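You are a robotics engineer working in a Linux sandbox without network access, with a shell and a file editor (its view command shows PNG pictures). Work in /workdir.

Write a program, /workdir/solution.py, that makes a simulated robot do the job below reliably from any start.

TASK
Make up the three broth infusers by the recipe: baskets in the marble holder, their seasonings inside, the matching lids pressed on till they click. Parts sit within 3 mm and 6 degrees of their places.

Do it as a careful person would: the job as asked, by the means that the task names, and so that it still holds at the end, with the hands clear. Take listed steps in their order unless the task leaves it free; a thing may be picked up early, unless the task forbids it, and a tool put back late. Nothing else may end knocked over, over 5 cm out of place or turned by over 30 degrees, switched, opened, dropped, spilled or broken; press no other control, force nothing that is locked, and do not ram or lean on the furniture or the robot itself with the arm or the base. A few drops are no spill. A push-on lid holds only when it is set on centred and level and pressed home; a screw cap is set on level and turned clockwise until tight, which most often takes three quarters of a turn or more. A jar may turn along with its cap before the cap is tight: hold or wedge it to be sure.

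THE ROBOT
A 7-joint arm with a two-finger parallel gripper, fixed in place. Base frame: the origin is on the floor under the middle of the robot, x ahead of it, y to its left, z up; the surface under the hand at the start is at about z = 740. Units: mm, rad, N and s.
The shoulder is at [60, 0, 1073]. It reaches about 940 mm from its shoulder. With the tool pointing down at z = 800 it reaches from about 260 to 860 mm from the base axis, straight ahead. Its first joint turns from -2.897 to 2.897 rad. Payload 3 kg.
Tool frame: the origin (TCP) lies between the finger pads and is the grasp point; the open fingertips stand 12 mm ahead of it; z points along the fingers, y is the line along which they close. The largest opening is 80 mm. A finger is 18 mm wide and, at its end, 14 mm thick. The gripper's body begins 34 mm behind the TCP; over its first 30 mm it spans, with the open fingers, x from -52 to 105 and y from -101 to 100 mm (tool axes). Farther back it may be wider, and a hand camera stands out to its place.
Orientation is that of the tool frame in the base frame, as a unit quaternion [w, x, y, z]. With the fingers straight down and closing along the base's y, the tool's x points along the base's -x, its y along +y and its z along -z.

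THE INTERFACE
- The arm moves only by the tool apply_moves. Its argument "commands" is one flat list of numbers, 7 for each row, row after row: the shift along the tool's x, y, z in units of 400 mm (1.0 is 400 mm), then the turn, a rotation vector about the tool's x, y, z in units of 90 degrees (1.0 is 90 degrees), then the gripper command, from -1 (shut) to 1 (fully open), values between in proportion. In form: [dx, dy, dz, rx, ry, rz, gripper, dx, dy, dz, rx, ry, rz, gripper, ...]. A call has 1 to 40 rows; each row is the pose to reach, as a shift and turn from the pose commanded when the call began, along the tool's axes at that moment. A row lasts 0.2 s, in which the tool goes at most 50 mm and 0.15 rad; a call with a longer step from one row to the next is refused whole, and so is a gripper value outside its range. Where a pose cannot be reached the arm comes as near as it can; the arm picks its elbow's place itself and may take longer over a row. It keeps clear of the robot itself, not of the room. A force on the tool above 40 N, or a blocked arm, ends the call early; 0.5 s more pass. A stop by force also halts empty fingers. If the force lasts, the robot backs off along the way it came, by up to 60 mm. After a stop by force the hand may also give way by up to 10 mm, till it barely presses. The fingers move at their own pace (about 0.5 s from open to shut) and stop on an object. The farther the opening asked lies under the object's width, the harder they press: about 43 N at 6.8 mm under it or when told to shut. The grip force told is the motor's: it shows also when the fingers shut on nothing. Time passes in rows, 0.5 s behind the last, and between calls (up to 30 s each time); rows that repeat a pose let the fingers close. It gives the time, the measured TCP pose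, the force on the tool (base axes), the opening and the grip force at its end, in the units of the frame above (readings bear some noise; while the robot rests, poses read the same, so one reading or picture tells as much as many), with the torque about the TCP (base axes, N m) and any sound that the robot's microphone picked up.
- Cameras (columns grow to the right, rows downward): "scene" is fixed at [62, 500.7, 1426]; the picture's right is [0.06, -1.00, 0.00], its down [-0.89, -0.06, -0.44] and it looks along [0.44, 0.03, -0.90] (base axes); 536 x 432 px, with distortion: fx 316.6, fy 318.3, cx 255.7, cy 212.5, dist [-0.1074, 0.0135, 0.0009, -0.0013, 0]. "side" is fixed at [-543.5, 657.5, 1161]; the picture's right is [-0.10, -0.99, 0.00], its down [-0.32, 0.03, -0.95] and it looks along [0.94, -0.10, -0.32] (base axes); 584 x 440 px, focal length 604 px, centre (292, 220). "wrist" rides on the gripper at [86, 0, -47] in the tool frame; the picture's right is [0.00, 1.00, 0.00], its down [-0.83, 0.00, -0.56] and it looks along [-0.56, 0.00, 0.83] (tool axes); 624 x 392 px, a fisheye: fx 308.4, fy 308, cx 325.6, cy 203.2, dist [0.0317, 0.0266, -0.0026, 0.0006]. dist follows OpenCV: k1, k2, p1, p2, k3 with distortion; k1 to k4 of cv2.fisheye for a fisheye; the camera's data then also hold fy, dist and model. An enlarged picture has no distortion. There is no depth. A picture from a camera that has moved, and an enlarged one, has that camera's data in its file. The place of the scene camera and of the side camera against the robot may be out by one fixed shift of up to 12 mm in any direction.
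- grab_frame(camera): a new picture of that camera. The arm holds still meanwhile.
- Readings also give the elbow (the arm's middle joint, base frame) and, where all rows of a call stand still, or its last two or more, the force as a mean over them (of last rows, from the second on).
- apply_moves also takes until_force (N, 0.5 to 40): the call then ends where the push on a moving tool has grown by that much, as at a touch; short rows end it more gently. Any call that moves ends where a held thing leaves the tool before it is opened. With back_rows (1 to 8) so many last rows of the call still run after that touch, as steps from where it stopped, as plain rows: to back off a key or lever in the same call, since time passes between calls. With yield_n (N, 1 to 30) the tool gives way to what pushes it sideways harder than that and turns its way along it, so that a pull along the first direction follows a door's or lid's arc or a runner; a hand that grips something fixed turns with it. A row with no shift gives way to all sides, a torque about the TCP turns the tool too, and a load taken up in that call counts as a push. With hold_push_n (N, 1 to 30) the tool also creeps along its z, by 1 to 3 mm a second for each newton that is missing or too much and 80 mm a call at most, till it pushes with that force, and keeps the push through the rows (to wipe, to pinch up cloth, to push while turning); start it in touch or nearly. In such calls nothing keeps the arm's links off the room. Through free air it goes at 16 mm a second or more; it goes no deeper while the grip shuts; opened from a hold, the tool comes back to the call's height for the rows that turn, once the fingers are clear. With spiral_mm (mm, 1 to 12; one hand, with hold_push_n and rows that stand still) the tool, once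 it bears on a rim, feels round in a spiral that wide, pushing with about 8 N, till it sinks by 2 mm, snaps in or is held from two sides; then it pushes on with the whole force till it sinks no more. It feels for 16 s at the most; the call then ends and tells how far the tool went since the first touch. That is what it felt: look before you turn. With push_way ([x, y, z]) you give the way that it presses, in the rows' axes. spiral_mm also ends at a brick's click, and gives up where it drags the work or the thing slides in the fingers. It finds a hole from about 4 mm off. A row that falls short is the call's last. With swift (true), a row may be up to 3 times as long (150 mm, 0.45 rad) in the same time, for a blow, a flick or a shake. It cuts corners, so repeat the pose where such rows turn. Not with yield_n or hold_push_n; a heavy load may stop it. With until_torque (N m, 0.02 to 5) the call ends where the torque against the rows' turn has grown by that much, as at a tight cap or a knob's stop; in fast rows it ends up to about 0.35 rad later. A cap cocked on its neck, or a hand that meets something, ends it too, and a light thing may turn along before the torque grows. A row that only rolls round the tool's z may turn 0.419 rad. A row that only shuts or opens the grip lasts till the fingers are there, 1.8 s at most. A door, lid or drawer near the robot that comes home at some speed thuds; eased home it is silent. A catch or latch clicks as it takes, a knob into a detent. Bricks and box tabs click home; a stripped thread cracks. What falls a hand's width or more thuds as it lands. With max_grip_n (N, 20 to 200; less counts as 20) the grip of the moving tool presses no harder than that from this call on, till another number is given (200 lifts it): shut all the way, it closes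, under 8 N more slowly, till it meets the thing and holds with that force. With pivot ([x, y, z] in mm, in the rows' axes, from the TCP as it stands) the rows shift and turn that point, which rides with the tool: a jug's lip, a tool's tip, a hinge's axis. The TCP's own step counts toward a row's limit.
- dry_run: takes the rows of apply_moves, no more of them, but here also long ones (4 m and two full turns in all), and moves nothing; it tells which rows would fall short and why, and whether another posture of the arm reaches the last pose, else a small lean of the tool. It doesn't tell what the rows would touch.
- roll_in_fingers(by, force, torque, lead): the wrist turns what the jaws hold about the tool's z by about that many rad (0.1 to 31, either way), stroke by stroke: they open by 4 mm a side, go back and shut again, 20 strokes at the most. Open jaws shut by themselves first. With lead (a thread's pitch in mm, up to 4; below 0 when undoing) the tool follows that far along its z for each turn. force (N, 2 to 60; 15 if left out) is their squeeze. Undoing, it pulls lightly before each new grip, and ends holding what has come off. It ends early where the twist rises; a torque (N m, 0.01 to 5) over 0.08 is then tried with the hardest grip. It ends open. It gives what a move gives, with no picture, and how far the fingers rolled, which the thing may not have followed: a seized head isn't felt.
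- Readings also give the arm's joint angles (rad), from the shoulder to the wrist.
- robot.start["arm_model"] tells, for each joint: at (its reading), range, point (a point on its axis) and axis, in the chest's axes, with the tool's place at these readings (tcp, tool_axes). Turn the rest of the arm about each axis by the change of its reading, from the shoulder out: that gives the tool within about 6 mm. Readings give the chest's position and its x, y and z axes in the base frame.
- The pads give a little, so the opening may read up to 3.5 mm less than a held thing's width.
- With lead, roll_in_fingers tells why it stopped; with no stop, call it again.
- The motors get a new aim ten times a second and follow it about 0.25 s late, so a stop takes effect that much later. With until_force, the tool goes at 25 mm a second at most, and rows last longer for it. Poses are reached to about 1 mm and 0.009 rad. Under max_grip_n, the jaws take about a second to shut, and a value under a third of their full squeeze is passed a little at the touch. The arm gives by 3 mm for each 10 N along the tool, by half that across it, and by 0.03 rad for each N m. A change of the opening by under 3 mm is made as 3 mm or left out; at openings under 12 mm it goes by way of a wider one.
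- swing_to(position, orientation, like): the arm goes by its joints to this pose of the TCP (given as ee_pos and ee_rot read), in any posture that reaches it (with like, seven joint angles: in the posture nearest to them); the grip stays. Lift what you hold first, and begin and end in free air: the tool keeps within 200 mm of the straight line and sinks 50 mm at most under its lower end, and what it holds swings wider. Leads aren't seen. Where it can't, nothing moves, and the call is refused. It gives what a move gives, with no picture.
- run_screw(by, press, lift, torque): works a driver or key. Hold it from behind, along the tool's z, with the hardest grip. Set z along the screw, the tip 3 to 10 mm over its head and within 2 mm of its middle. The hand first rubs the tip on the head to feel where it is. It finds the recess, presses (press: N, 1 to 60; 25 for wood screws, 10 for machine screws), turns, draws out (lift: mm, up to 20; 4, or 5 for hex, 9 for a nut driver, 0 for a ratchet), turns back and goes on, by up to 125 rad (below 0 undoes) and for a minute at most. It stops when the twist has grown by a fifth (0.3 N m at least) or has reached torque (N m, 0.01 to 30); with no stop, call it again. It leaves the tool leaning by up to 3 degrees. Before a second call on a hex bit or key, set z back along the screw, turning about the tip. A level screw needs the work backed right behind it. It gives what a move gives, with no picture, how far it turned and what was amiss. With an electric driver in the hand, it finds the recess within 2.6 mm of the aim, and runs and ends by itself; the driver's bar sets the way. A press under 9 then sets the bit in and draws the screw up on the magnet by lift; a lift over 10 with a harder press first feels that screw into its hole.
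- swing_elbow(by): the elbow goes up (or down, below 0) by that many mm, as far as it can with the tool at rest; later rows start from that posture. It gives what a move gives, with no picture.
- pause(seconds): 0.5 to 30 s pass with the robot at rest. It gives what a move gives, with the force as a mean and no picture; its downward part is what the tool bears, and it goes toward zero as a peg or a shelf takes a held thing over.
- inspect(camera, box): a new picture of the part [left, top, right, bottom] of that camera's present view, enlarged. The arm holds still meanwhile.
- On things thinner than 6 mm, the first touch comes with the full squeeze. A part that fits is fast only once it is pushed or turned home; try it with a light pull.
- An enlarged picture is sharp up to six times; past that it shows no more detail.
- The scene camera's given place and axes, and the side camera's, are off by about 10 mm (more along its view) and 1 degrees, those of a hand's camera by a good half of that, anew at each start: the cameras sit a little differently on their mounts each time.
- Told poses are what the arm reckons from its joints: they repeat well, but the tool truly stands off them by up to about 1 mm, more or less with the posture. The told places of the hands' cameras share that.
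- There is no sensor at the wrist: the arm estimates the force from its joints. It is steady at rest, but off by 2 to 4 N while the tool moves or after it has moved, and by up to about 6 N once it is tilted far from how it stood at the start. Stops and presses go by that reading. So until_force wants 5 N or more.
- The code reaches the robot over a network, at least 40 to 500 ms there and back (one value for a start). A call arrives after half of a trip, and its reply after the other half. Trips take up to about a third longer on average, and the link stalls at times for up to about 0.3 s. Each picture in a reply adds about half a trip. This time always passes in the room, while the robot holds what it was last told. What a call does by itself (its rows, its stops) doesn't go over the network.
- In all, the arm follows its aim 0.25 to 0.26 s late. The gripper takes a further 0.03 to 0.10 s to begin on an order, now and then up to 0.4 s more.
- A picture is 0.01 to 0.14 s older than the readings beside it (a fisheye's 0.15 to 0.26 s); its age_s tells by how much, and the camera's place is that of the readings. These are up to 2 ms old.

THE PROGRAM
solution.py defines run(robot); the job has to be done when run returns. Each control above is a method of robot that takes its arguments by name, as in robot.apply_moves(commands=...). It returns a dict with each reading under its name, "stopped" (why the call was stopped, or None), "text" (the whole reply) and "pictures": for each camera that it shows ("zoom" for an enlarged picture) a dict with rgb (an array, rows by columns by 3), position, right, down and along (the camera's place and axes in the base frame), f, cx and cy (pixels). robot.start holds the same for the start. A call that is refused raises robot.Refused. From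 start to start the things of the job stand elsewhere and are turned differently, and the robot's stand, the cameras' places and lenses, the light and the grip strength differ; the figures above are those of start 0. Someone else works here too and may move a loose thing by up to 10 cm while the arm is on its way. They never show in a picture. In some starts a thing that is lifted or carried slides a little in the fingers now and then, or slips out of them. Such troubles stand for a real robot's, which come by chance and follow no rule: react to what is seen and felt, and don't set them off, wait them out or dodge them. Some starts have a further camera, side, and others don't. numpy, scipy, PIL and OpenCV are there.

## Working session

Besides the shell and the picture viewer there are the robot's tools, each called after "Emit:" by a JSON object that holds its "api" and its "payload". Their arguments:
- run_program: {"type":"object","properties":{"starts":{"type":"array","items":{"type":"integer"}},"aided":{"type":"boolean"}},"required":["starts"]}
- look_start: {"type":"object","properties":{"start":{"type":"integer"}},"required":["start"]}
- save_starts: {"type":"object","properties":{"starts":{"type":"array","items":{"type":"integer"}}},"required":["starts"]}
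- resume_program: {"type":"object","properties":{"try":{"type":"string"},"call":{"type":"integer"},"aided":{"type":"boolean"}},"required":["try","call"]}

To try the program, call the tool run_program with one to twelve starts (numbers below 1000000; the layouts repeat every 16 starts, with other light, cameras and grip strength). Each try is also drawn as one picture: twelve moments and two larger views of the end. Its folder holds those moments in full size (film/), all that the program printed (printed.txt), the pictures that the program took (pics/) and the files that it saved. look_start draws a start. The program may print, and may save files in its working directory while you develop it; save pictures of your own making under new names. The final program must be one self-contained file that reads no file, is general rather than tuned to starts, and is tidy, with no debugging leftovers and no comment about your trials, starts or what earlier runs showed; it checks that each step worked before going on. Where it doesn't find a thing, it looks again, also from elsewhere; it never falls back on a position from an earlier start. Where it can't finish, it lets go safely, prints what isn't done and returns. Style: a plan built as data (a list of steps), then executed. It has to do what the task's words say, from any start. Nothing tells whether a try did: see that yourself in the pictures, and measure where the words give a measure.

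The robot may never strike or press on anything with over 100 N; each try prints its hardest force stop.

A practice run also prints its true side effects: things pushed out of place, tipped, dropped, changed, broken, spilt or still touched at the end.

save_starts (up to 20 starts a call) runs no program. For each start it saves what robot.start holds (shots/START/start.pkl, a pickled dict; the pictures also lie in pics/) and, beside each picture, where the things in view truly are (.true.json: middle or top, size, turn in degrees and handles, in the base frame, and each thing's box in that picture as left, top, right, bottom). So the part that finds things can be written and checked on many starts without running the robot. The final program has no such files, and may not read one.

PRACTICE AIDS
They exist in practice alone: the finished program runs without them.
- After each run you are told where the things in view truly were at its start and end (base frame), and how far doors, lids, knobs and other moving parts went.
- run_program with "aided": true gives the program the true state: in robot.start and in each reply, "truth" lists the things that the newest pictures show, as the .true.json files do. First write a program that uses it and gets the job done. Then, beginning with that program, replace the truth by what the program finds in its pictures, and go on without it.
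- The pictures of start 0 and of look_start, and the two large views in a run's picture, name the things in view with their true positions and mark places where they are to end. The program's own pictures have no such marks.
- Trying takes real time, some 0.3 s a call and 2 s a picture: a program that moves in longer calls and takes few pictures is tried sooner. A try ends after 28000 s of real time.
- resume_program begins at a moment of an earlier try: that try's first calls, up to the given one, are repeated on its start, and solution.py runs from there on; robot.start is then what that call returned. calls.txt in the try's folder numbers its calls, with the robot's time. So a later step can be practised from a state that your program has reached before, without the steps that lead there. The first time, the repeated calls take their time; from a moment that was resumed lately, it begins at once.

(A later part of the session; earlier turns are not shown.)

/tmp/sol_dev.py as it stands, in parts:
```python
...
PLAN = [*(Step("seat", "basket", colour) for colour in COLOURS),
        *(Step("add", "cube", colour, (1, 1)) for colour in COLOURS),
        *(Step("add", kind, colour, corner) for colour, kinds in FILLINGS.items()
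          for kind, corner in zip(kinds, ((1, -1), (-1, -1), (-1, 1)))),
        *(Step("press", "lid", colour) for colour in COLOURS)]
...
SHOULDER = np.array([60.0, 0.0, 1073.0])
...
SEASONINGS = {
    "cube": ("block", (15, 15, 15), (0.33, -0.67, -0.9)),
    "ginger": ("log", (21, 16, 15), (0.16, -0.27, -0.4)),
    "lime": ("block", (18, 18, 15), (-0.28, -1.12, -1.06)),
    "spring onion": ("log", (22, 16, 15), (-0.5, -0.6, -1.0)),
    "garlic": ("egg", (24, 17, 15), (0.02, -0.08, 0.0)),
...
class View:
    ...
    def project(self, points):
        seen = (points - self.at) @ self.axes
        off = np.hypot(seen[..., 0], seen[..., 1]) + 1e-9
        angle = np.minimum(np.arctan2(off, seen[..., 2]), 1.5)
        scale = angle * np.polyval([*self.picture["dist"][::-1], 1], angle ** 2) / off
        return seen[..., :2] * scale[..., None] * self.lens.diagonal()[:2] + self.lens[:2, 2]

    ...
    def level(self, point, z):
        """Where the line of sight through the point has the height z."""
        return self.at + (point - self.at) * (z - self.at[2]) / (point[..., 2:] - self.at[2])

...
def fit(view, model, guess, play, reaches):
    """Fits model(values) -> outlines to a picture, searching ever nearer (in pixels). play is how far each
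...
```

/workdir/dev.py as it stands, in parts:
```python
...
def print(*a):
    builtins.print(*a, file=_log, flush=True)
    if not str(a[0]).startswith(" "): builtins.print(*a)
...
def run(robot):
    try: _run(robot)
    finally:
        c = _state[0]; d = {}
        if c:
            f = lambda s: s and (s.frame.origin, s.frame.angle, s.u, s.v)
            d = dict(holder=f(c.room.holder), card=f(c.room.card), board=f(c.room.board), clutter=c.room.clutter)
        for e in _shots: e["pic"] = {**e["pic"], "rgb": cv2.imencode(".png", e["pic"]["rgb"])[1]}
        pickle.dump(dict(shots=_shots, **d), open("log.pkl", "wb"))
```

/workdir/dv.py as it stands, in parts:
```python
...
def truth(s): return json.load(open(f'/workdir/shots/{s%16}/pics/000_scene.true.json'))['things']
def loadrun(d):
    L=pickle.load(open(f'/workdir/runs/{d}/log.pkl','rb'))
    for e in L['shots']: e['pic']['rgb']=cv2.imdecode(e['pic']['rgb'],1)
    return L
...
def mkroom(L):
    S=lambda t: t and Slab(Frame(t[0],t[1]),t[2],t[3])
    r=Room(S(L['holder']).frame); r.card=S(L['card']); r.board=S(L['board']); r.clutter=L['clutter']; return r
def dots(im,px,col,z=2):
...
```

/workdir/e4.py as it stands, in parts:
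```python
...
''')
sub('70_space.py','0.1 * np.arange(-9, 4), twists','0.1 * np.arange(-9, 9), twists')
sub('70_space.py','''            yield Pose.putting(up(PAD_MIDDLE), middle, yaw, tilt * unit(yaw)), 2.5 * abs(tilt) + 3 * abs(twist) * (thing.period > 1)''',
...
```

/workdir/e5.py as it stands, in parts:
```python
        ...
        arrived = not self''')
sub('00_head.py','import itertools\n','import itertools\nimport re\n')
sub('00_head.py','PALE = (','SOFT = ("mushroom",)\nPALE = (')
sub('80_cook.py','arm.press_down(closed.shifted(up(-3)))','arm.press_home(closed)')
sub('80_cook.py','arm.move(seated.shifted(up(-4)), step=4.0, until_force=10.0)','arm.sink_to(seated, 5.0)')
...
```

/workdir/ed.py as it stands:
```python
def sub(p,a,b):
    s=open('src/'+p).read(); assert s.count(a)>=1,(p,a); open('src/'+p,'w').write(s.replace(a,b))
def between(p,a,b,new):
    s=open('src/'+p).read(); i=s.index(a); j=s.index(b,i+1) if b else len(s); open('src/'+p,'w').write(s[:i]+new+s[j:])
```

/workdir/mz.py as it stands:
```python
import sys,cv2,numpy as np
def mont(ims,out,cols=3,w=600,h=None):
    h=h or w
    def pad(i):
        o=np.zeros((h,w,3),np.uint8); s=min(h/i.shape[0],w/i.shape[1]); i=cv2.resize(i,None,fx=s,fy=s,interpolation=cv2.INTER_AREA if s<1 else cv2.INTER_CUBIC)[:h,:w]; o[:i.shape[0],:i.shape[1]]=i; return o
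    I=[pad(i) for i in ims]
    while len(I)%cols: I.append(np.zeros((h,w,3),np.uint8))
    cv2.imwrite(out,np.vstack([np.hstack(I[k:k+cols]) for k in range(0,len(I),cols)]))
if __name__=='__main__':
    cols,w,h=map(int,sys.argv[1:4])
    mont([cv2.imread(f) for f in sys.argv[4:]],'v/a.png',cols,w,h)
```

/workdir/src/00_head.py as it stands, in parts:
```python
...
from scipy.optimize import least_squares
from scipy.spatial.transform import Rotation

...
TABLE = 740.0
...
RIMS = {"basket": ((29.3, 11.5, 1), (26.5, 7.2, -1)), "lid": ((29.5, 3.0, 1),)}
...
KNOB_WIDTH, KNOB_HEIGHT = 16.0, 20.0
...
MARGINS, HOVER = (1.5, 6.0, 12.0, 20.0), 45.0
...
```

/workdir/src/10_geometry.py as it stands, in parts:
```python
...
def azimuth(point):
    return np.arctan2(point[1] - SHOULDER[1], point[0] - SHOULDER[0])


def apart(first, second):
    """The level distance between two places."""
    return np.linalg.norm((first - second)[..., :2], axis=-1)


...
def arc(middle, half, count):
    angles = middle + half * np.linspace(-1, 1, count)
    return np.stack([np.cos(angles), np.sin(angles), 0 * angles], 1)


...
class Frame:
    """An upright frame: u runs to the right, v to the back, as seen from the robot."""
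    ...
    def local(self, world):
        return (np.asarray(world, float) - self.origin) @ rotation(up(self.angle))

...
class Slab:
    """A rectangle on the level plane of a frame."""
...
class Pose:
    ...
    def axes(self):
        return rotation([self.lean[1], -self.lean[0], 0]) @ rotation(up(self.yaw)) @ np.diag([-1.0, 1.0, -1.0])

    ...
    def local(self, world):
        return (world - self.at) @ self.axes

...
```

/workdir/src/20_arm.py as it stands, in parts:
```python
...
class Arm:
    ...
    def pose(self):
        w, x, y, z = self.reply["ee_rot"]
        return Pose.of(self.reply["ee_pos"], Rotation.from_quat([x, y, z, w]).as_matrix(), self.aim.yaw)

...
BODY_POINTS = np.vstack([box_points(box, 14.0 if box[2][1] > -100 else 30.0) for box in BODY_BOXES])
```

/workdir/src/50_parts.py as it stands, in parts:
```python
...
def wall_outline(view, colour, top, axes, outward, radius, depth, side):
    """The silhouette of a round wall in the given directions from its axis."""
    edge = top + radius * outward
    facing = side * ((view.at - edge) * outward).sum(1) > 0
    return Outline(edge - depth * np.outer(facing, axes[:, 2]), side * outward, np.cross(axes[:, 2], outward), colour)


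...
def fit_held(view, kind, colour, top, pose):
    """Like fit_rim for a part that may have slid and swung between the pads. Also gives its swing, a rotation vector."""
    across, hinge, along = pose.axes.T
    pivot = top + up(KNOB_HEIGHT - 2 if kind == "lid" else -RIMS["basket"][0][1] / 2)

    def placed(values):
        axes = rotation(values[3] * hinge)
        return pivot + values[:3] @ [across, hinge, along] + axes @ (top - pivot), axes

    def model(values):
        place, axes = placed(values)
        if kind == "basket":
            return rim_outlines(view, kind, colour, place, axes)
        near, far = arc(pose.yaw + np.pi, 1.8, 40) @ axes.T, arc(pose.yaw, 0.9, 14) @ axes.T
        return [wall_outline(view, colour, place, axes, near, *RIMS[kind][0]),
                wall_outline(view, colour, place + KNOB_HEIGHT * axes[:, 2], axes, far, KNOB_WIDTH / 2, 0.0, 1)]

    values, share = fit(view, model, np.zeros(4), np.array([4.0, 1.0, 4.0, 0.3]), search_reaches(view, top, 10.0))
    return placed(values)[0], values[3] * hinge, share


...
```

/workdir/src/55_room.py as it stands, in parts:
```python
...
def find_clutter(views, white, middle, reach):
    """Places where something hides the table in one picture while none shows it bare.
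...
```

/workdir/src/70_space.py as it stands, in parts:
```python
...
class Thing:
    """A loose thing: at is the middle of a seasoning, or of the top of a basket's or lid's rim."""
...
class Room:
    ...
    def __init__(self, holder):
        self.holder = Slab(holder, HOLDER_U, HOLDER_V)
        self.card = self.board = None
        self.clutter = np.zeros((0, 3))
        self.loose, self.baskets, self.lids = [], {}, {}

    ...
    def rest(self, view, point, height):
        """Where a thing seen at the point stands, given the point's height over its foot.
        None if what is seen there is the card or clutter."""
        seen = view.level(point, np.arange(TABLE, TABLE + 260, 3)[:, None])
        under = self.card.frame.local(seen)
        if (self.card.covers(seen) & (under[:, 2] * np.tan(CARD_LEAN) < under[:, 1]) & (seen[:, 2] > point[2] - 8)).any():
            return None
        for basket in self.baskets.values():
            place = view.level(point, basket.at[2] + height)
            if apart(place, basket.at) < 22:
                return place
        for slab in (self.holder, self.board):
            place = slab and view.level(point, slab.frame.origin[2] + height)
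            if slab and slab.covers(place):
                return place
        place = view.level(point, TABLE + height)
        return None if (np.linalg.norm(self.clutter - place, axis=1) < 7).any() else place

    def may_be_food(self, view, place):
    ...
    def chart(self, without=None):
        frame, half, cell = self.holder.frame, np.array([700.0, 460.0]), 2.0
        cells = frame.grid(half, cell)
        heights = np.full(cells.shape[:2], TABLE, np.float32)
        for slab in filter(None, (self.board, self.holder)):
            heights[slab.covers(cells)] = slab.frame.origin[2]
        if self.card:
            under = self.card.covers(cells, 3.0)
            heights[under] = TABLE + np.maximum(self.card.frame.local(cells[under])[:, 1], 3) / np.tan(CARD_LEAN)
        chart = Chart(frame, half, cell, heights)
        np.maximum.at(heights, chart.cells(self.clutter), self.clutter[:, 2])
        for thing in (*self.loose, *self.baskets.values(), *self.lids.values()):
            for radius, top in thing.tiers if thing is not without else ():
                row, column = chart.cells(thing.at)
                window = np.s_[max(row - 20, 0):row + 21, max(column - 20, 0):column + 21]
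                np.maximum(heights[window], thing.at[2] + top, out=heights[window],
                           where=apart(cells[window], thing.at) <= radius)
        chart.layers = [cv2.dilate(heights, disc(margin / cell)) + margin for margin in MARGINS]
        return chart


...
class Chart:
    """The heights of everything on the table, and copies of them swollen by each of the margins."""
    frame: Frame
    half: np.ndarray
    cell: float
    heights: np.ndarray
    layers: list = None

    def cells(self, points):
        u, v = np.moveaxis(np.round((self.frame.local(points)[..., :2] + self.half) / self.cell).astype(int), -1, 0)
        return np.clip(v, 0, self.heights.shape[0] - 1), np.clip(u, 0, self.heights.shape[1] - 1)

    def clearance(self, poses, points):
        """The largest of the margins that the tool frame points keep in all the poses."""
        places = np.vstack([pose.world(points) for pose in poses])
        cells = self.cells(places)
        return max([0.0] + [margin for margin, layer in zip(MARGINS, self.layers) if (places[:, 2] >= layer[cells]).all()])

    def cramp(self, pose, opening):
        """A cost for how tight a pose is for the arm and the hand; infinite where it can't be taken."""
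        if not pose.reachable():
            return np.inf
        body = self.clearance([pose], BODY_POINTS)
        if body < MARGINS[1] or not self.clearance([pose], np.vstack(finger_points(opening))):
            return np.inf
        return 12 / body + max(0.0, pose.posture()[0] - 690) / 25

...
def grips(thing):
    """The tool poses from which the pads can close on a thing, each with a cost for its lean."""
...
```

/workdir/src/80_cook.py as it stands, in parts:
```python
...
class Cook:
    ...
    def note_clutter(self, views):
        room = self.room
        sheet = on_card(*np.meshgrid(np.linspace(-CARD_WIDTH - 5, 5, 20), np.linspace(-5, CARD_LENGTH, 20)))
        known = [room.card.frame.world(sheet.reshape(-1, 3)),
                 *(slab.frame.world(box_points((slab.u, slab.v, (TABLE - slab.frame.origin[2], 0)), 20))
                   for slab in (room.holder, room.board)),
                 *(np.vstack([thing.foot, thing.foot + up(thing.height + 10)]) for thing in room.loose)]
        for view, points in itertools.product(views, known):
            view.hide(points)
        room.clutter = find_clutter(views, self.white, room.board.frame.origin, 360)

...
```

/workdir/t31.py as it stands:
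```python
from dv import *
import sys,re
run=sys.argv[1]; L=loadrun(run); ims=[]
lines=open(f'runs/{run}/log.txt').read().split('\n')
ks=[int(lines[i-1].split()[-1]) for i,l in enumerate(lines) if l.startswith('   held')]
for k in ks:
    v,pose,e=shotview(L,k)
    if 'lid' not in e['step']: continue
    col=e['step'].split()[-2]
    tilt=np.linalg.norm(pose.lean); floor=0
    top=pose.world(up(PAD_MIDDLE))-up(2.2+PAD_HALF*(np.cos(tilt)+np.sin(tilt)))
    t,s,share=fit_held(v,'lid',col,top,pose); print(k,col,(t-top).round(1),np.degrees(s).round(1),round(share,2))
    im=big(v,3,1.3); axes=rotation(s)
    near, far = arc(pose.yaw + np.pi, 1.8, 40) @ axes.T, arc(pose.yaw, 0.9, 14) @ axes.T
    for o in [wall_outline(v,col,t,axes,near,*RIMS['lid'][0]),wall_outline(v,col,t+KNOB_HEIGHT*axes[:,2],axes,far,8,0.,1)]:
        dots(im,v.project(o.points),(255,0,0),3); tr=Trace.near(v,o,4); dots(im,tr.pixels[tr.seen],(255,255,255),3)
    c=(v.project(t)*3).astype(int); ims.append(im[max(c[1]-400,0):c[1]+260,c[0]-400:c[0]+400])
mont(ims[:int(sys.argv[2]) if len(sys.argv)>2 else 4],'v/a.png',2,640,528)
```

View /workdir/v/a.png

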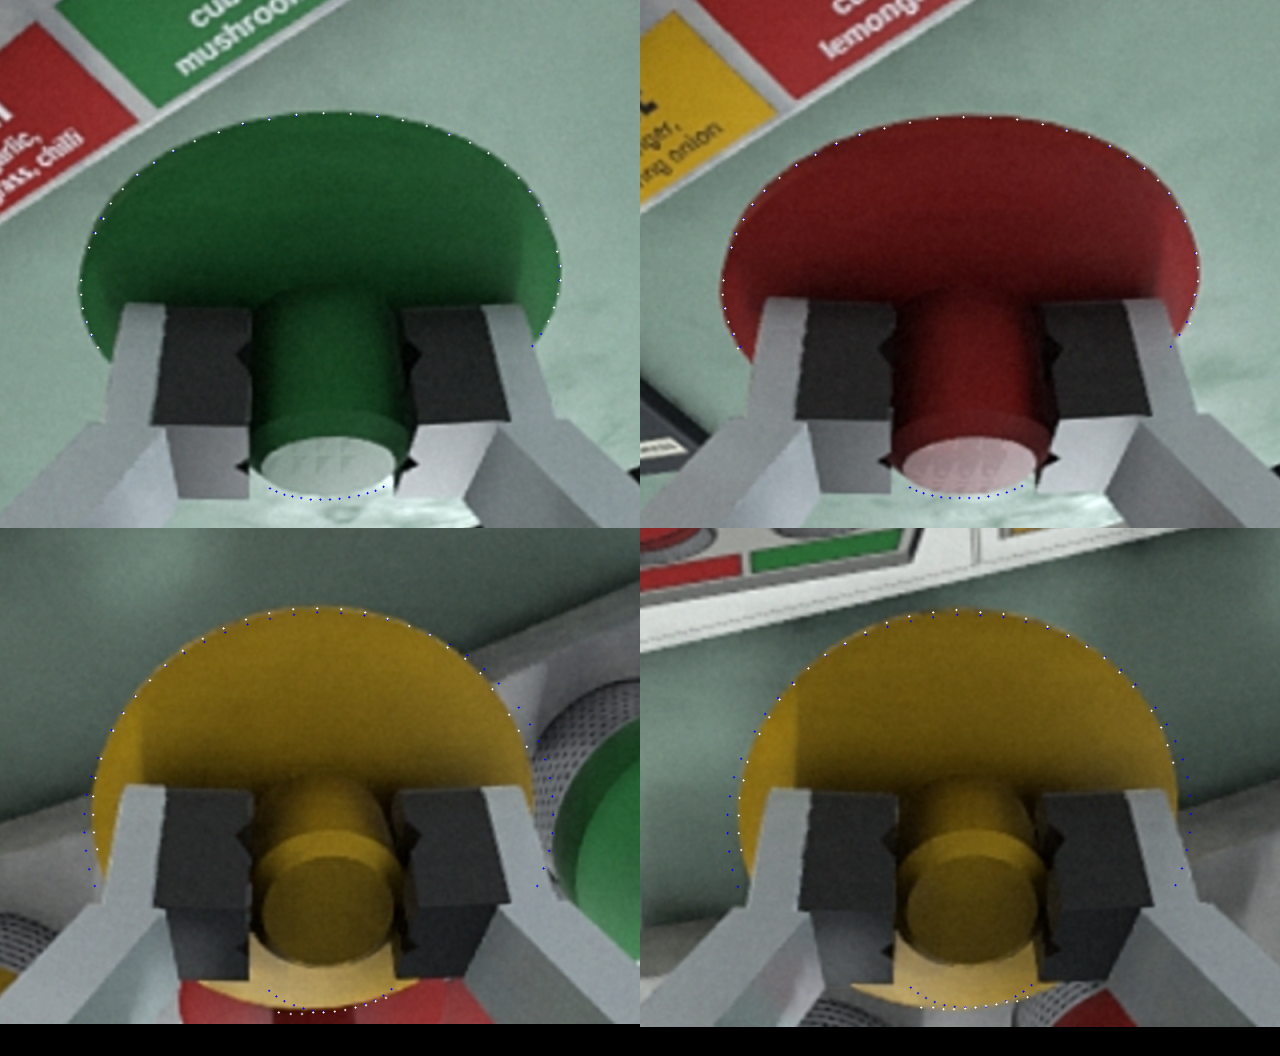

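```bash
cd /workdir && cat > e6.py <<'E'
from ed import *
between('50_parts.py','        near, far = arc(','    values, share = fit(view, model, np.zeros(4)','''        near = wall_outline(view, colour, place, axes, arc(pose.yaw + np.pi, 1.8, 40) @ axes.T, *RIMS[kind][0])
        far = [wall_outline(view, colour, place + rise * axes[:, 2], axes, arc(pose.yaw, 6 / radius, 12) @ axes.T, radius, 0, 1)
               for radius, rise in ((RIMS[kind][0][0], 0.0), (KNOB_WIDTH / 2, KNOB_HEIGHT))]
        return [near, max(far, key=lambda outline: view.project(outline.points)[:, 1].mean())]

''')
sub('00_head.py','from scipy.spatial.transform','from scipy.spatial import cKDTree\nfrom scipy.spatial.transform')
sub('70_space.py','self.clutter = np.zeros((0, 3))','self.clutter = cKDTree(np.zeros((0, 3)))')
sub('80_cook.py','room.clutter = find_clutter(views, self.white, room.board.frame.origin, 360)','room.clutter = cKDTree(find_clutter(views, self.white, room.board.frame.origin, 360))')
sub('70_space.py','''        place = view.level(point, TABLE + height)
        return None if (np.linalg.norm(self.clutter - place, axis=1) < 7).any() else place
''','''        return None if self.clutter.query(seen)[0].min() < 3 else view.level(point, TABLE + height)
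''')
sub('70_space.py','''        chart = Chart(frame, half, cell, heights)
        np.maximum.at(heights, chart.cells(self.clutter), self.clutter[:, 2])
''','''        chart = Chart(frame, half, cell, heights, self.clutter)
''')
sub('70_space.py','''    """The heights of everything on the table, and copies of them swollen by each of the margins."""''','''    """The heights of the kit on the table, copies of them swollen by each of the margins, and the clutter's points."""''')
sub('70_space.py','''    heights: np.ndarray
    layers''','''    heights: np.ndarray
    clutter: cKDTree
    layers''')
between('70_space.py','        cells = self.cells(places)\n','    def cramp(','''        cells, gap = self.cells(places), self.clutter.query(places, distance_upper_bound=MARGINS[-1])[0].min()
        return max([0.0] + [margin for margin, layer in zip(MARGINS, self.layers)
                            if margin <= gap and (places[:, 2] >= layer[cells]).all()])

''')
E
python e6.py; sed -i 's/clutter=c.room.clutter)/clutter=c.room.clutter.data)/' dev.py; sed -i "s/r.clutter=L\['clutter'\]/r.clutter=cKDTree(L['clutter'])/" dv.py
python t31.py 017_start2 4; python t31.py 017_start4 4;  python t31.py 017_start5 4; python - <<'E'
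from dv import *
for run in ('017_start1','017_start4'):
    L=loadrun(run); room=mkroom(L); c=room.holder.frame.local(L['clutter']); c=c[(c[:,0]>-492)&(c[:,1]>-70)]
    print(run,[(int(z+770),*np.r_[q[:,0].min(),q[:,0].max(),q[:,1].min(),q[:,1].max()].round().astype(int).tolist()) for z in np.unique(c[:,2].round()) for q in [c[c[:,2].round()==z]]])
E
python t34.py 2>&1 | head -11
```

```text
80 green [ 0.2 -0.4  0.5] [ 0.2  0.3 -0. ] 0.79
83 red [-0.5  0.2  0.5] [0.1 0.1 0. ] 0.79
86 yellow [-0.5  0.2  0.9] [0.4 0.9 0. ] 1.0
89 yellow [-0.6  0.1  0. ] [-0.2 -0.8  0. ] 1.0
92 yellow [-0.4 -0.1  0.2] [-0.2 -0.8  0. ] 1.0
95 yellow [-0.5 -0.   1.1] [-0.2 -0.6 -0. ] 1.0
98 yellow [-0.2 -0.1 -0. ] [-0.2 -0.8 -0. ] 1.0
55 green [-0.6 -0.3 -0.2] [-0.1  0.5 -0. ] 0.77
58 red [ 0.2 -0.3 -1.5] [ 0.1 -0.8 -0. ] 1.0
61 yellow [0.8 0.1 0.6] [ 0.2 -0.4 -0. ] 1.0
47 green [-0.1 -0.3 -0.4] [-0.1  0.8 -0. ] 0.79
50 red [-0.9 -0.  -0.7] [-0.1  0.5  0. ] 0.73
53 yellow [0.2 0.2 1.3] [ 0.2 -0.6 -0. ] 0.88
017_start1 [(763, -479, -456, -15, 9), (774, -479, -453, -18, 3), (785, -476, -446, -21, 0), (797, -476, -443, -36, -3), (808, -476, -443, -39, -6), (819, -476, -443, -42, -9), (831, -473, -443, -45, -12), (842, -473, -446, -45, -15), (854, -473, -446, -45, -21), (865, -473, -446, -45, -24)]
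017_start4 [(785, -488, -474, -26, -7), (797, -486, -465, -34, -9), (808, -484, -459, -39, -9), (820, -480, -452, -43, -9), (831, -490, -444, -45, -5), (842, -491, -444, -47, 21), (854, -491, -442, -49, 21), (865, -491, -442, -51, 14)]
 -0.9 .....................x
 -0.6 .................1xxx.
 -0.3 ................xxx...
  0.0 ................xx....
  0.3 ................31x...
  0.6 .................1xxx.
  0.9 .....................x
  2.4 ....xx1...............
  2.7 ...xxxxx..............
  3.0 .......xx.............
  3.3 .......11.............
```

```bash
cd /workdir && cat > plan.py <<'E'
from dv import *
NAMES={'bouillon cube':'cube','ginger chunk':'ginger','lime chunk':'lime','spring onion chunk':'spring onion','small peeled clove':'garlic','lemongrass chunk':'lemongrass','red cherry pepper':'chilli','carrot chunk':'carrot','mushroom cap':'mushroom','small shallot':'shallot'}
import os
def world(s):
    T=truth(s); things=[]
    for t in T:
        c=np.array(t['centre'],float); n=t['name']; h=np.radians(t.get('turned',t.get('turn',t.get('yaw_deg',0))))
        if n in NAMES: things.append(Thing(NAMES[n],'',np.r_[c[:2],752+SEASONINGS[NAMES[n]][1][2]/2],h))
        elif 'basket' in n: things.append(Thing('basket',n.split()[0],np.r_[c[:2],795]))
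        elif 'lid' in n: things.append(Thing('lid',n.split()[0],np.r_[c[:2],750]))
    F={t.kind:t for t in things}; cls=F['carrot'].at[1]>600
    own=[d for d in sorted(glob.glob(f'runs/*_start*/log.pkl')) if int(d.split('/')[1][:3])>=17 and int(d.split('start')[1].split('/')[0])%16==s and os.path.getsize(d)>2e6]
    run=own[-1].split('/')[1] if own else '017_start4' if cls else '017_start2'
    room=mkroom(loadrun(run))
    if not own:
        a=F['carrot'].heading; mid=(F['carrot'].at+F['ginger'].at)/2
        room.board=Slab(Frame(np.r_[mid[:2],752],a),(-93,93),(-128,128))
    room.loose=things
    return room,bool(own)
def best(room,th):
    ch=room.chart(without=th)
    G=sorted(((cost+ch.cramp(p,th.jaws),i,p) for i,(p,cost) in enumerate(grips(th))))
    return G[0][0],G[0][2],ch,sum(g[0]<1e9 for g in G)
if __name__=='__main__':
  print(truth(0)[0])
  for s in range(16):
    room,own=world(s); out=[]
    for st in PLAN:
        c=[t for t in room.loose if t.name==(st.kind,st.colour if st.kind in RIMS else '')]
        if not c: continue
        th=min(c,key=lambda t:apart(t.at,room.holder.frame.origin))
        cst,p,ch,n=best(room,th); room.loose.remove(th)
        if cst>2.6: out.append(f"{th.kind}{th.colour[:1]} r{apart(th.at,SHOULDER):.0f} c{cst:.1f} n{n}"+(f" y{p.yaw-azimuth(p.at):.1f} t{p.tilt:.1f} m{ch.clearance([p],BODY_POINTS):.0f}" if n else ''))
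    print(s,'*'*own,' | '.join(out))
E
time python plan.py
```

```text
{'name': 'yellow infuser basket', 'centre': [595.0, 444.0, 767.0], 'size': [58.0, 58.0, 55.0], 'yaw': -42.0, 'tilt': 0, 'foot_top_z': [740.0, 795.0], 'box': [278, 128, 302, 159]}
0  cube r852 c2.6 n15 y3.3 t-0.4 m12 | shallot r813 c7.4 n1 y1.3 t0.4 m12
1 * cube r859 c6.2 n1 y3.4 t-0.4 m6 | shallot r808 c3.1 n6 y3.0 t-0.3 m12
2 * basketr r861 c6.0 n3 y0.7 t0.6 m20 | shallot r791 c2.6 n14 y3.0 t-0.1 m12
3  cube r851 c2.6 n14 y3.3 t-0.4 m12 | shallot r806 c3.4 n9 y1.3 t0.2 m20
4 * cube r874 c3.3 n7 y3.3 t-0.5 m12 | shallot r831 cinf n0
5 * lidy r880 c3.0 n5 y3.2 t-0.6 m20
6  
7  
8  basketr r850 c5.3 n13 y0.6 t0.5 m20 | shallot r803 c3.1 n19 y-1.7 t-0.2 m20
9  shallot r799 c2.8 n20 y-1.7 t-0.1 m20
10  basketr r847 c5.9 n6 y0.7 t0.7 m12
11  basketr r867 cinf n0
12  basketr r855 c5.3 n15 y0.5 t0.6 m20
13  cube r870 c3.2 n8 y3.3 t-0.5 m12 | shallot r831 cinf n0 | lidy r879 cinf n0
14  cube r857 c6.1 n1 y3.4 t-0.4 m6 | shallot r810 c3.1 n6 y3.0 t-0.3 m12 | lidy r852 c5.9 n4 y0.5 t0.5 m12
15  cube r853 c3.0 n12 y2.6 t-0.4 m12
real	1m26.074s
user	1m24.405s
sys	0m0.549s
```

```bash
cd /workdir && ls && cat build.sh && wc -l src/*.py && cat src/00_head.py src/10_geometry.py src/20_arm.py
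```

```text
__pycache__
ba.py
build.sh
cal6.pkl
dev.py
dev_survey.py
dv.py
e1.py
e2.py
e3.py
e4.py
e5.py
e6.py
ed.py
ik.py
lg.sh
lib0.py
meas1.py
meas2.py
mont.py
mz.py
orth0.py
pics
plan.py
runs
shots
solution.py
src
start0
t1.py
t10.py
t11.py
t12.py
t13.py
t14.py
t2.py
t20.py
t21.py
t22.py
t23.py
t24.py
t25.py
t26.py
t27.py
t28.py
t29.py
t3.py
t30.py
t31.py
t32.py
t33.py
t34.py
t4.py
t5.py
t6.py
t7.py
t8.py
t9.py
v
vis0.py
vl.py
x0.npy
x1.py
#!/bin/sh
cd /workdir
if [ "$1" = final ]; then cat src/*.py > solution.py; else cat src/*.py dev.py $1 > solution.py; fi
python -m py_compile solution.py
   97 src/00_head.py
  154 src/10_geometry.py
   99 src/20_arm.py
   90 src/30_view.py
   63 src/40_fit.py
   55 src/45_holder.py
   60 src/50_parts.py
   71 src/55_room.py
   75 src/60_seasonings.py
  210 src/70_space.py
  368 src/80_cook.py
 1342 total
"""Makes up three broth infusers: baskets into the marble holder, seasonings in, lids on.

Everything is found with the hand camera. Lengths are in mm, angles in rad, forces in N.
"""
import itertools
import re
from dataclasses import dataclass, field

import cv2
import numpy as np
from scipy.ndimage import gaussian_filter1d
from scipy.optimize import least_squares
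from scipy.spatial import cKDTree
from scipy.spatial.transform import Rotation


@dataclass(frozen=True)
class Step:
    action: str
    kind: str
    colour: str
    corner: tuple = (0, 0)

    def __str__(self):
        return f"{self.action} the {self.kind} of the {self.colour} infuser"


# The recipe card's steps. A corner is where the card draws a seasoning in its basket: (right, back).
COLOURS = ("green", "red", "yellow")
FILLINGS = {"yellow": ("spring onion", "lime", "ginger"),
            "red": ("chilli", "lemongrass", "garlic"),
            "green": ("shallot", "mushroom", "carrot")}
PLAN = [*(Step("seat", "basket", colour) for colour in COLOURS),
        *(Step("add", "cube", colour, (1, 1)) for colour in COLOURS),
        *(Step("add", kind, colour, corner) for colour, kinds in FILLINGS.items()
          for kind, corner in zip(kinds, ((1, -1), (-1, -1), (-1, 1)))),
        *(Step("press", "lid", colour) for colour in COLOURS)]
ATTEMPTS = 5
HARDEST_PUSH = 32.0

# The arm and the hand. The hand's boxes are x, y and z ranges in the tool frame; a finger's y starts at its pad.
SHOULDER = np.array([60.0, 0.0, 1073.0])
UPPER_ARM, FOREARM, FOREARM_KINK = 326.6, 392.8, 0.212
WRIST_BACK, WRIST_ASIDE = 207.0, 88.0
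STRETCH, ROLL, LEAST_BEND = (290.0, 717.5), (-1.85, 3.5), 0.3
OPEN = 80.0
PAD_MIDDLE, PAD_HALF = 3.0, 9.0
FINGER_BOXES = (((-9, 9), (0, 14), (-6, 12)), ((-10.5, 10.5), (6, 26), (-34, -6)))
BODY_BOXES = (((-18.5, 18.5), (-102, 102), (-112, -34)), ((-52, -29), (-18, 18), (-87, -43)),
              ((74, 116), (-16, 16), (-85, -54)), ((84, 104), (-16, 16), (-54, -42)),
              ((-45, 45), (-90, 105), (-170, -112)), ((-60, 60), (-60, 60), (-260, -170)))
CAMERA_AT = np.array([85.8, 0.0, -47.6])
CAMERA_AXES = np.array([[0.0, -0.8277, -0.5612], [1.0, 0.0, 0.0], [0.0, -0.5612, 0.8277]])

# The kit. The holder's frame lies on its top, in the middle well.
TABLE = 740.0
BOARD_TOP, HOLDER_TOP, WELL_FLOOR = TABLE + 12, TABLE + 30, TABLE + 10
HOLDER_U, HOLDER_V = (-141.0, 141.0), (-73.0, 49.0)
WELL_U = {"yellow": -92.0, "red": 0.0, "green": 92.0}
LABEL_V, LABEL_HALF = -54.0, np.array([42.8, 17.25, 0.0])
CARD_LEAN, CARD_WIDTH, CARD_LENGTH = np.radians(30), 420.0, 305.0
CLUTTER_HEIGHT = 125.0
# Coloured rims: radius, depth and facing (out or in) of each wall; height of the rim's top over the foot.
RIMS = {"basket": ((29.3, 11.5, 1), (26.5, 7.2, -1)), "lid": ((29.5, 3.0, 1),)}
RIM_HEIGHT = {"basket": 55.0, "lid": 10.0}
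KNOB_WIDTH, KNOB_HEIGHT = 16.0, 20.0
# Shape, size and shade (log of red/green, of blue/green and of lightness, all against the marble).
SEASONINGS = {
    "cube": ("block", (15, 15, 15), (0.33, -0.67, -0.9)),
    "ginger": ("log", (22, 18, 15), (0.16, -0.27, -0.4)),
    "lime": ("block", (18, 18, 17), (-0.28, -1.12, -1.06)),
    "spring onion": ("log", (22, 16, 15), (-0.5, -0.6, -1.0)),
    "garlic": ("egg", (24, 17, 15), (0.02, -0.08, 0.0)),
    "lemongrass": ("log", (22, 16, 15), (0.02, -0.38, -0.15)),
    "chilli": ("egg", (22, 18, 17), (1.35, -0.18, -1.15)),
    "carrot": ("drum", (20, 20, 15), (0.7, -1.08, -0.75)),
    "mushroom": ("egg", (21, 21, 16), (0.33, -0.23, -1.29)),
    "shallot": ("egg", (24, 16, 16), (0.61, 0.52, -0.75)),
}
ROUND_ABOUT = {"block": ([0], [1], [2]), "log": ([0], [1, 2]), "drum": ([0, 1], [2]), "egg": ([0, 1, 2],)}
GROUNDS = {"board": (-0.03, 0.07, -1.25), "table": (-0.15, -0.08, -0.4), "shadow": (-0.14, -0.07, -1.0),
           "marble": (0.0, 0.0, -0.2), "print": (0.0, -0.03, -0.75)}
SOFT = ("mushroom",)
PALE = ("garlic", "marble", "print")

# Clearances that the planner tells apart, and the height over a grip from which the hand looks at it.
MARGINS, HOVER = (1.5, 6.0, 12.0, 20.0), 45.0
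# The greatest tilt of the tool towards the camera's side at which the camera still looks down on what is gripped.
STEEPEST_LOOK = 0.35
# Views of the holder: target in its frame, turn from its back, tilt and distance.
HOLDER_VIEWS = (((0, -35, 0), -1.3, 0.0, 300), ((40, 30, 10), 0.0, 0.1, 350), ((-90, 30, 10), 0.0, 0.1, 350),
                ((0, -70, 0), 0.0, -0.3, 230), ((0, -35, 0), 1.3, 0.0, 300), ((20, -35, 0), 2.2, -0.3, 280),
                ((0, -10, 0), 3.0, -0.45, 280))
# Places to look down on, in the holder's frame.
LOOKOUTS = ((270, -130), (270, 60), (-290, -70), (0, -170), (200, -320), (430, -60), (-250, -290), (-460, -120))


# ---------------------------------------------------------------- geometry

def unit(angle):
    return np.array([np.cos(angle), np.sin(angle)])


def wrap(angle):
    return (angle + np.pi) % (2 * np.pi) - np.pi


def azimuth(point):
    return np.arctan2(point[1] - SHOULDER[1], point[0] - SHOULDER[0])


def apart(first, second):
    """The level distance between two places."""
    return np.linalg.norm((first - second)[..., :2], axis=-1)


def rotation(vector):
    return cv2.Rodrigues(np.asarray(vector, float))[0]


def up(height):
    return np.array([0.0, 0.0, height])


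def arc(middle, half, count):
    angles = middle + half * np.linspace(-1, 1, count)
    return np.stack([np.cos(angles), np.sin(angles), 0 * angles], 1)


def circle(count):
    return arc(np.pi, np.pi, count + 1)[:-1]


def box_points(ranges, spacing):
    """Points on the faces of a box."""
    sides = [np.linspace(low, high, int(np.ceil((high - low) / spacing)) + 1) for low, high in ranges]
    points = np.stack(np.meshgrid(*sides), -1).reshape(-1, 3)
    return points[(points[:, :, None] == np.array(ranges)).any((1, 2))]


@dataclass
class Frame:
    """An upright frame: u runs to the right, v to the back, as seen from the robot."""
    origin: np.ndarray
    angle: float = 0.0

    def world(self, local):
        return np.asarray(local, float) @ rotation(up(self.angle)).T + self.origin

    def local(self, world):
        return (np.asarray(world, float) - self.origin) @ rotation(up(self.angle))

    def grid(self, half, cell):
        """The middles of square cells on the frame's level plane."""
        u, v = np.meshgrid(np.arange(-half[0], half[0] + 0.01, cell), np.arange(-half[1], half[1] + 0.01, cell))
        return self.world(np.stack([u, v, 0 * u], -1))


@dataclass
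class Slab:
    """A rectangle on the level plane of a frame."""
    frame: Frame
    u: tuple
    v: tuple

    def covers(self, points, margin=0.0):
        u, v, _ = np.moveaxis(self.frame.local(points), -1, 0)
        return (self.u[0] - margin < u) & (u < self.u[1] + margin) & (self.v[0] - margin < v) & (v < self.v[1] + margin)


@dataclass
class Pose:
    """A tool pose. yaw is the heading from the camera to the fingers and is not wrapped;
    lean is the level direction in which the fingers point, with the angle as its length."""
    at: np.ndarray
    yaw: float
    lean: np.ndarray = field(default_factory=lambda: np.zeros(2))

    @classmethod
    def of(cls, at, axes, near_yaw):
        level = axes[:2, 2]
        lean = level / max(np.linalg.norm(level), 1e-9) * np.arccos(np.clip(-axes[2, 2], -1, 1))
        upright = rotation([lean[1], -lean[0], 0]).T @ axes
        yaw = np.arctan2(-upright[1, 0], -upright[0, 0])
        return cls(np.array(at, float), near_yaw + wrap(yaw - near_yaw), lean)

    @classmethod
    def putting(cls, point, place, yaw, lean):
        """The pose that has a point of the tool frame at the place."""
        return cls(place - cls(np.zeros(3), yaw, lean).world(point), yaw, lean)

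    @property
    def axes(self):
        return rotation([self.lean[1], -self.lean[0], 0]) @ rotation(up(self.yaw)) @ np.diag([-1.0, 1.0, -1.0])

    @property
    def tilt(self):
        """The lean away from the camera's side."""
        return self.lean @ unit(self.yaw)

    def world(self, local):
        return local @ self.axes.T + self.at

    def local(self, world):
        return (world - self.at) @ self.axes

    def shifted(self, by):
        return Pose(self.at + by, self.yaw, self.lean)

    def raised_to(self, z):
        return self.shifted(up(z - self.at[2]))

    def towards(self, other, share):
        return Pose(self.at + share * (other.at - self.at), self.yaw + share * (other.yaw - self.yaw),
                    self.lean + share * (other.lean - self.lean))

    def turn_to(self, other):
        return abs(other.yaw - self.yaw) + np.linalg.norm(other.lean - self.lean)

    def line_to(self, other, step, turn=0.14):
        count = int(np.ceil(max(np.linalg.norm(other.at - self.at) / step, self.turn_to(other) / turn, 1)))
        return [self.towards(other, (k + 1) / count) for k in range(count)]

    def posture(self):
        """With the elbow up: the wrist's distance from the shoulder, its bend and the last joint's roll."""
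        axes = self.axes
        finger = axes[:, 2]
        forearm = hub = self.at - WRIST_BACK * finger - SHOULDER
        for _ in range(4):
            aside = forearm - (forearm @ finger) * finger
            wrist = hub - WRIST_ASIDE * aside / np.linalg.norm(aside)
            stretch = np.linalg.norm(wrist)
            cosine = min(1.0, (stretch ** 2 + FOREARM ** 2 - UPPER_ARM ** 2) / (2 * stretch * FOREARM))
            rise = np.arcsin(wrist[2] / stretch) - np.arccos(cosine) - FOREARM_KINK
            forearm = np.r_[np.cos(rise) * unit(np.arctan2(wrist[1], wrist[0])), np.sin(rise)]
        x, y, z = forearm @ axes
        upright_roll = self.yaw - azimuth(self.at)
        return stretch, np.arccos(z), upright_roll + wrap(np.arctan2(-y, -x) - upright_roll)

    def reachable(self):
        stretch, bend, roll = self.posture()
        return (STRETCH[0] < stretch < STRETCH[1] and bend > LEAST_BEND and ROLL[0] < roll < ROLL[1]
                and abs(roll - self.yaw + azimuth(self.at)) < 0.9)


def yaws(place, period, through=0.0):
    """The headings within the wrist's range at a place that differ from the given one by whole periods."""
    low, high = (np.array(ROLL) + azimuth(place) - through) / period
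    return through + period * np.arange(np.ceil(low), high)


# ---------------------------------------------------------------- the arm

class Trouble(Exception):
    """A step did not go as planned."""


class Arm:
    """Moves the tool through absolute poses and keeps the last readings."""

    def __init__(self, robot):
        self.robot = robot
        self.reply = robot.start
        self.jaws, self.clicks = OPEN, 0
        self.aim = Pose(np.zeros(3), azimuth(robot.start["ee_pos"]))
        self.aim = self.pose

    @property
    def pose(self):
        w, x, y, z = self.reply["ee_rot"]
        return Pose.of(self.reply["ee_pos"], Rotation.from_quat([x, y, z, w]).as_matrix(), self.aim.yaw)

    @property
    def opening(self):
        return self.reply["opening"]

    @property
    def gripping(self):
        return self.opening > 6 and self.reply["grasp_force"] > 1.0

    def send(self, rows, **options):
        """One call. Returns whether it ran to its end."""
        axes, commands = self.aim.axes, []
        for row in rows:
            turn = Rotation.from_matrix(axes.T @ row.axes).as_rotvec()
            commands += [*((row.at - self.aim.at) @ axes / 400), *(turn / (np.pi / 2)), self.jaws / 40 - 1]
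        self.reply = self.robot.apply_moves(commands=[float(value) for value in commands], **options)
        self.clicks += bool(re.search("heard.*(snap|click)", self.reply["text"]))
        arrived = not self.reply["stopped"] and "out of reach" not in self.reply["text"]
        pressing = arrived and np.linalg.norm(self.pose.at - rows[-1].at) > 2.5
        self.aim = rows[-1] if pressing else self.pose
        return arrived

    def move(self, *goals, jaws=None, step=45.0, settle=0, **options):
        """Goes through the goals in straight lines. Returns whether it arrived."""
        self.jaws = self.jaws if jaws is None else float(np.clip(jaws, 0, OPEN))
        rows = [row for start, goal in zip((self.aim, *goals), goals) for row in start.line_to(goal, step)]
        rows += rows[-1:] * settle
        while rows:
            count = next((k for k, row in enumerate(rows[:40]) if self.aim.turn_to(row) > 2.5), 40)
            if not self.send(rows[:count], **options):
                return False
            rows = rows[count:]
        return True

    def pinch(self, width):
        """Closes on soft food no farther than it takes to hold it. The fingers make no short steps, so they open between tries."""
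        for squeeze in (3.0, 4.5, 6.0):
            self.go(self.aim, jaws=width - squeeze)
            if self.reply["grasp_force"] > 3.0:
                return
            self.go(self.aim, jaws=width + 4)

    def sink_to(self, goal, slack):
        """Lowers a held part to a touch; if that is over the goal by more than the slack, feels round for the way in."""
        self.move(goal.shifted(up(-3)), step=3.0, until_force=8.0)
        if self.pose.at[2] > goal.at[2] + slack:
            self.move(self.aim, settle=1, hold_push_n=10.0, spiral_mm=4.0, push_way=(up(-1) @ self.aim.axes).tolist())

    def press_home(self, goal):
        """Sets a held part on and pushes harder by steps till it clicks, then eases off. Returns whether it clicked."""
        free, clicks = self.reply["wrist_force"][2], self.clicks
        self.sink_to(goal, 2.5)
        for _ in range(12):
            print("   lid dz", (self.pose.at - goal.at).round(1), round(self.reply["wrist_force"][2] - free))
            if self.clicks > clicks or self.reply["wrist_force"][2] - free > HARDEST_PUSH:
                break
            self.move(self.aim.shifted(up(-3)), step=1.5)
        self.move(self.aim.raised_to(self.pose.at[2]), step=4.0)
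        return self.clicks > clicks

    def raise_elbow(self):
        """The elbow drifts sideways over many moves, which costs reach."""
        if abs(self.reply["joint angles"][2]) > 0.5:
            self.reply = self.robot.swing_elbow(by=200.0)

    def go(self, *goals, **options):
        """A move that has to arrive."""
        if not self.move(*goals, **options):
            raise Trouble(self.reply["stopped"] or "the arm fell short")


def finger_points(opening, spacing=5.0):
    """Points on each box of each finger, in the tool frame."""
    return [(box_points(box, spacing) + [0, opening / 2, 0]) * [1, side, 1] for box in FINGER_BOXES for side in (1, -1)]


BODY_POINTS = np.vstack([box_points(box, 14.0 if box[2][1] > -100 else 30.0) for box in BODY_BOXES])
```

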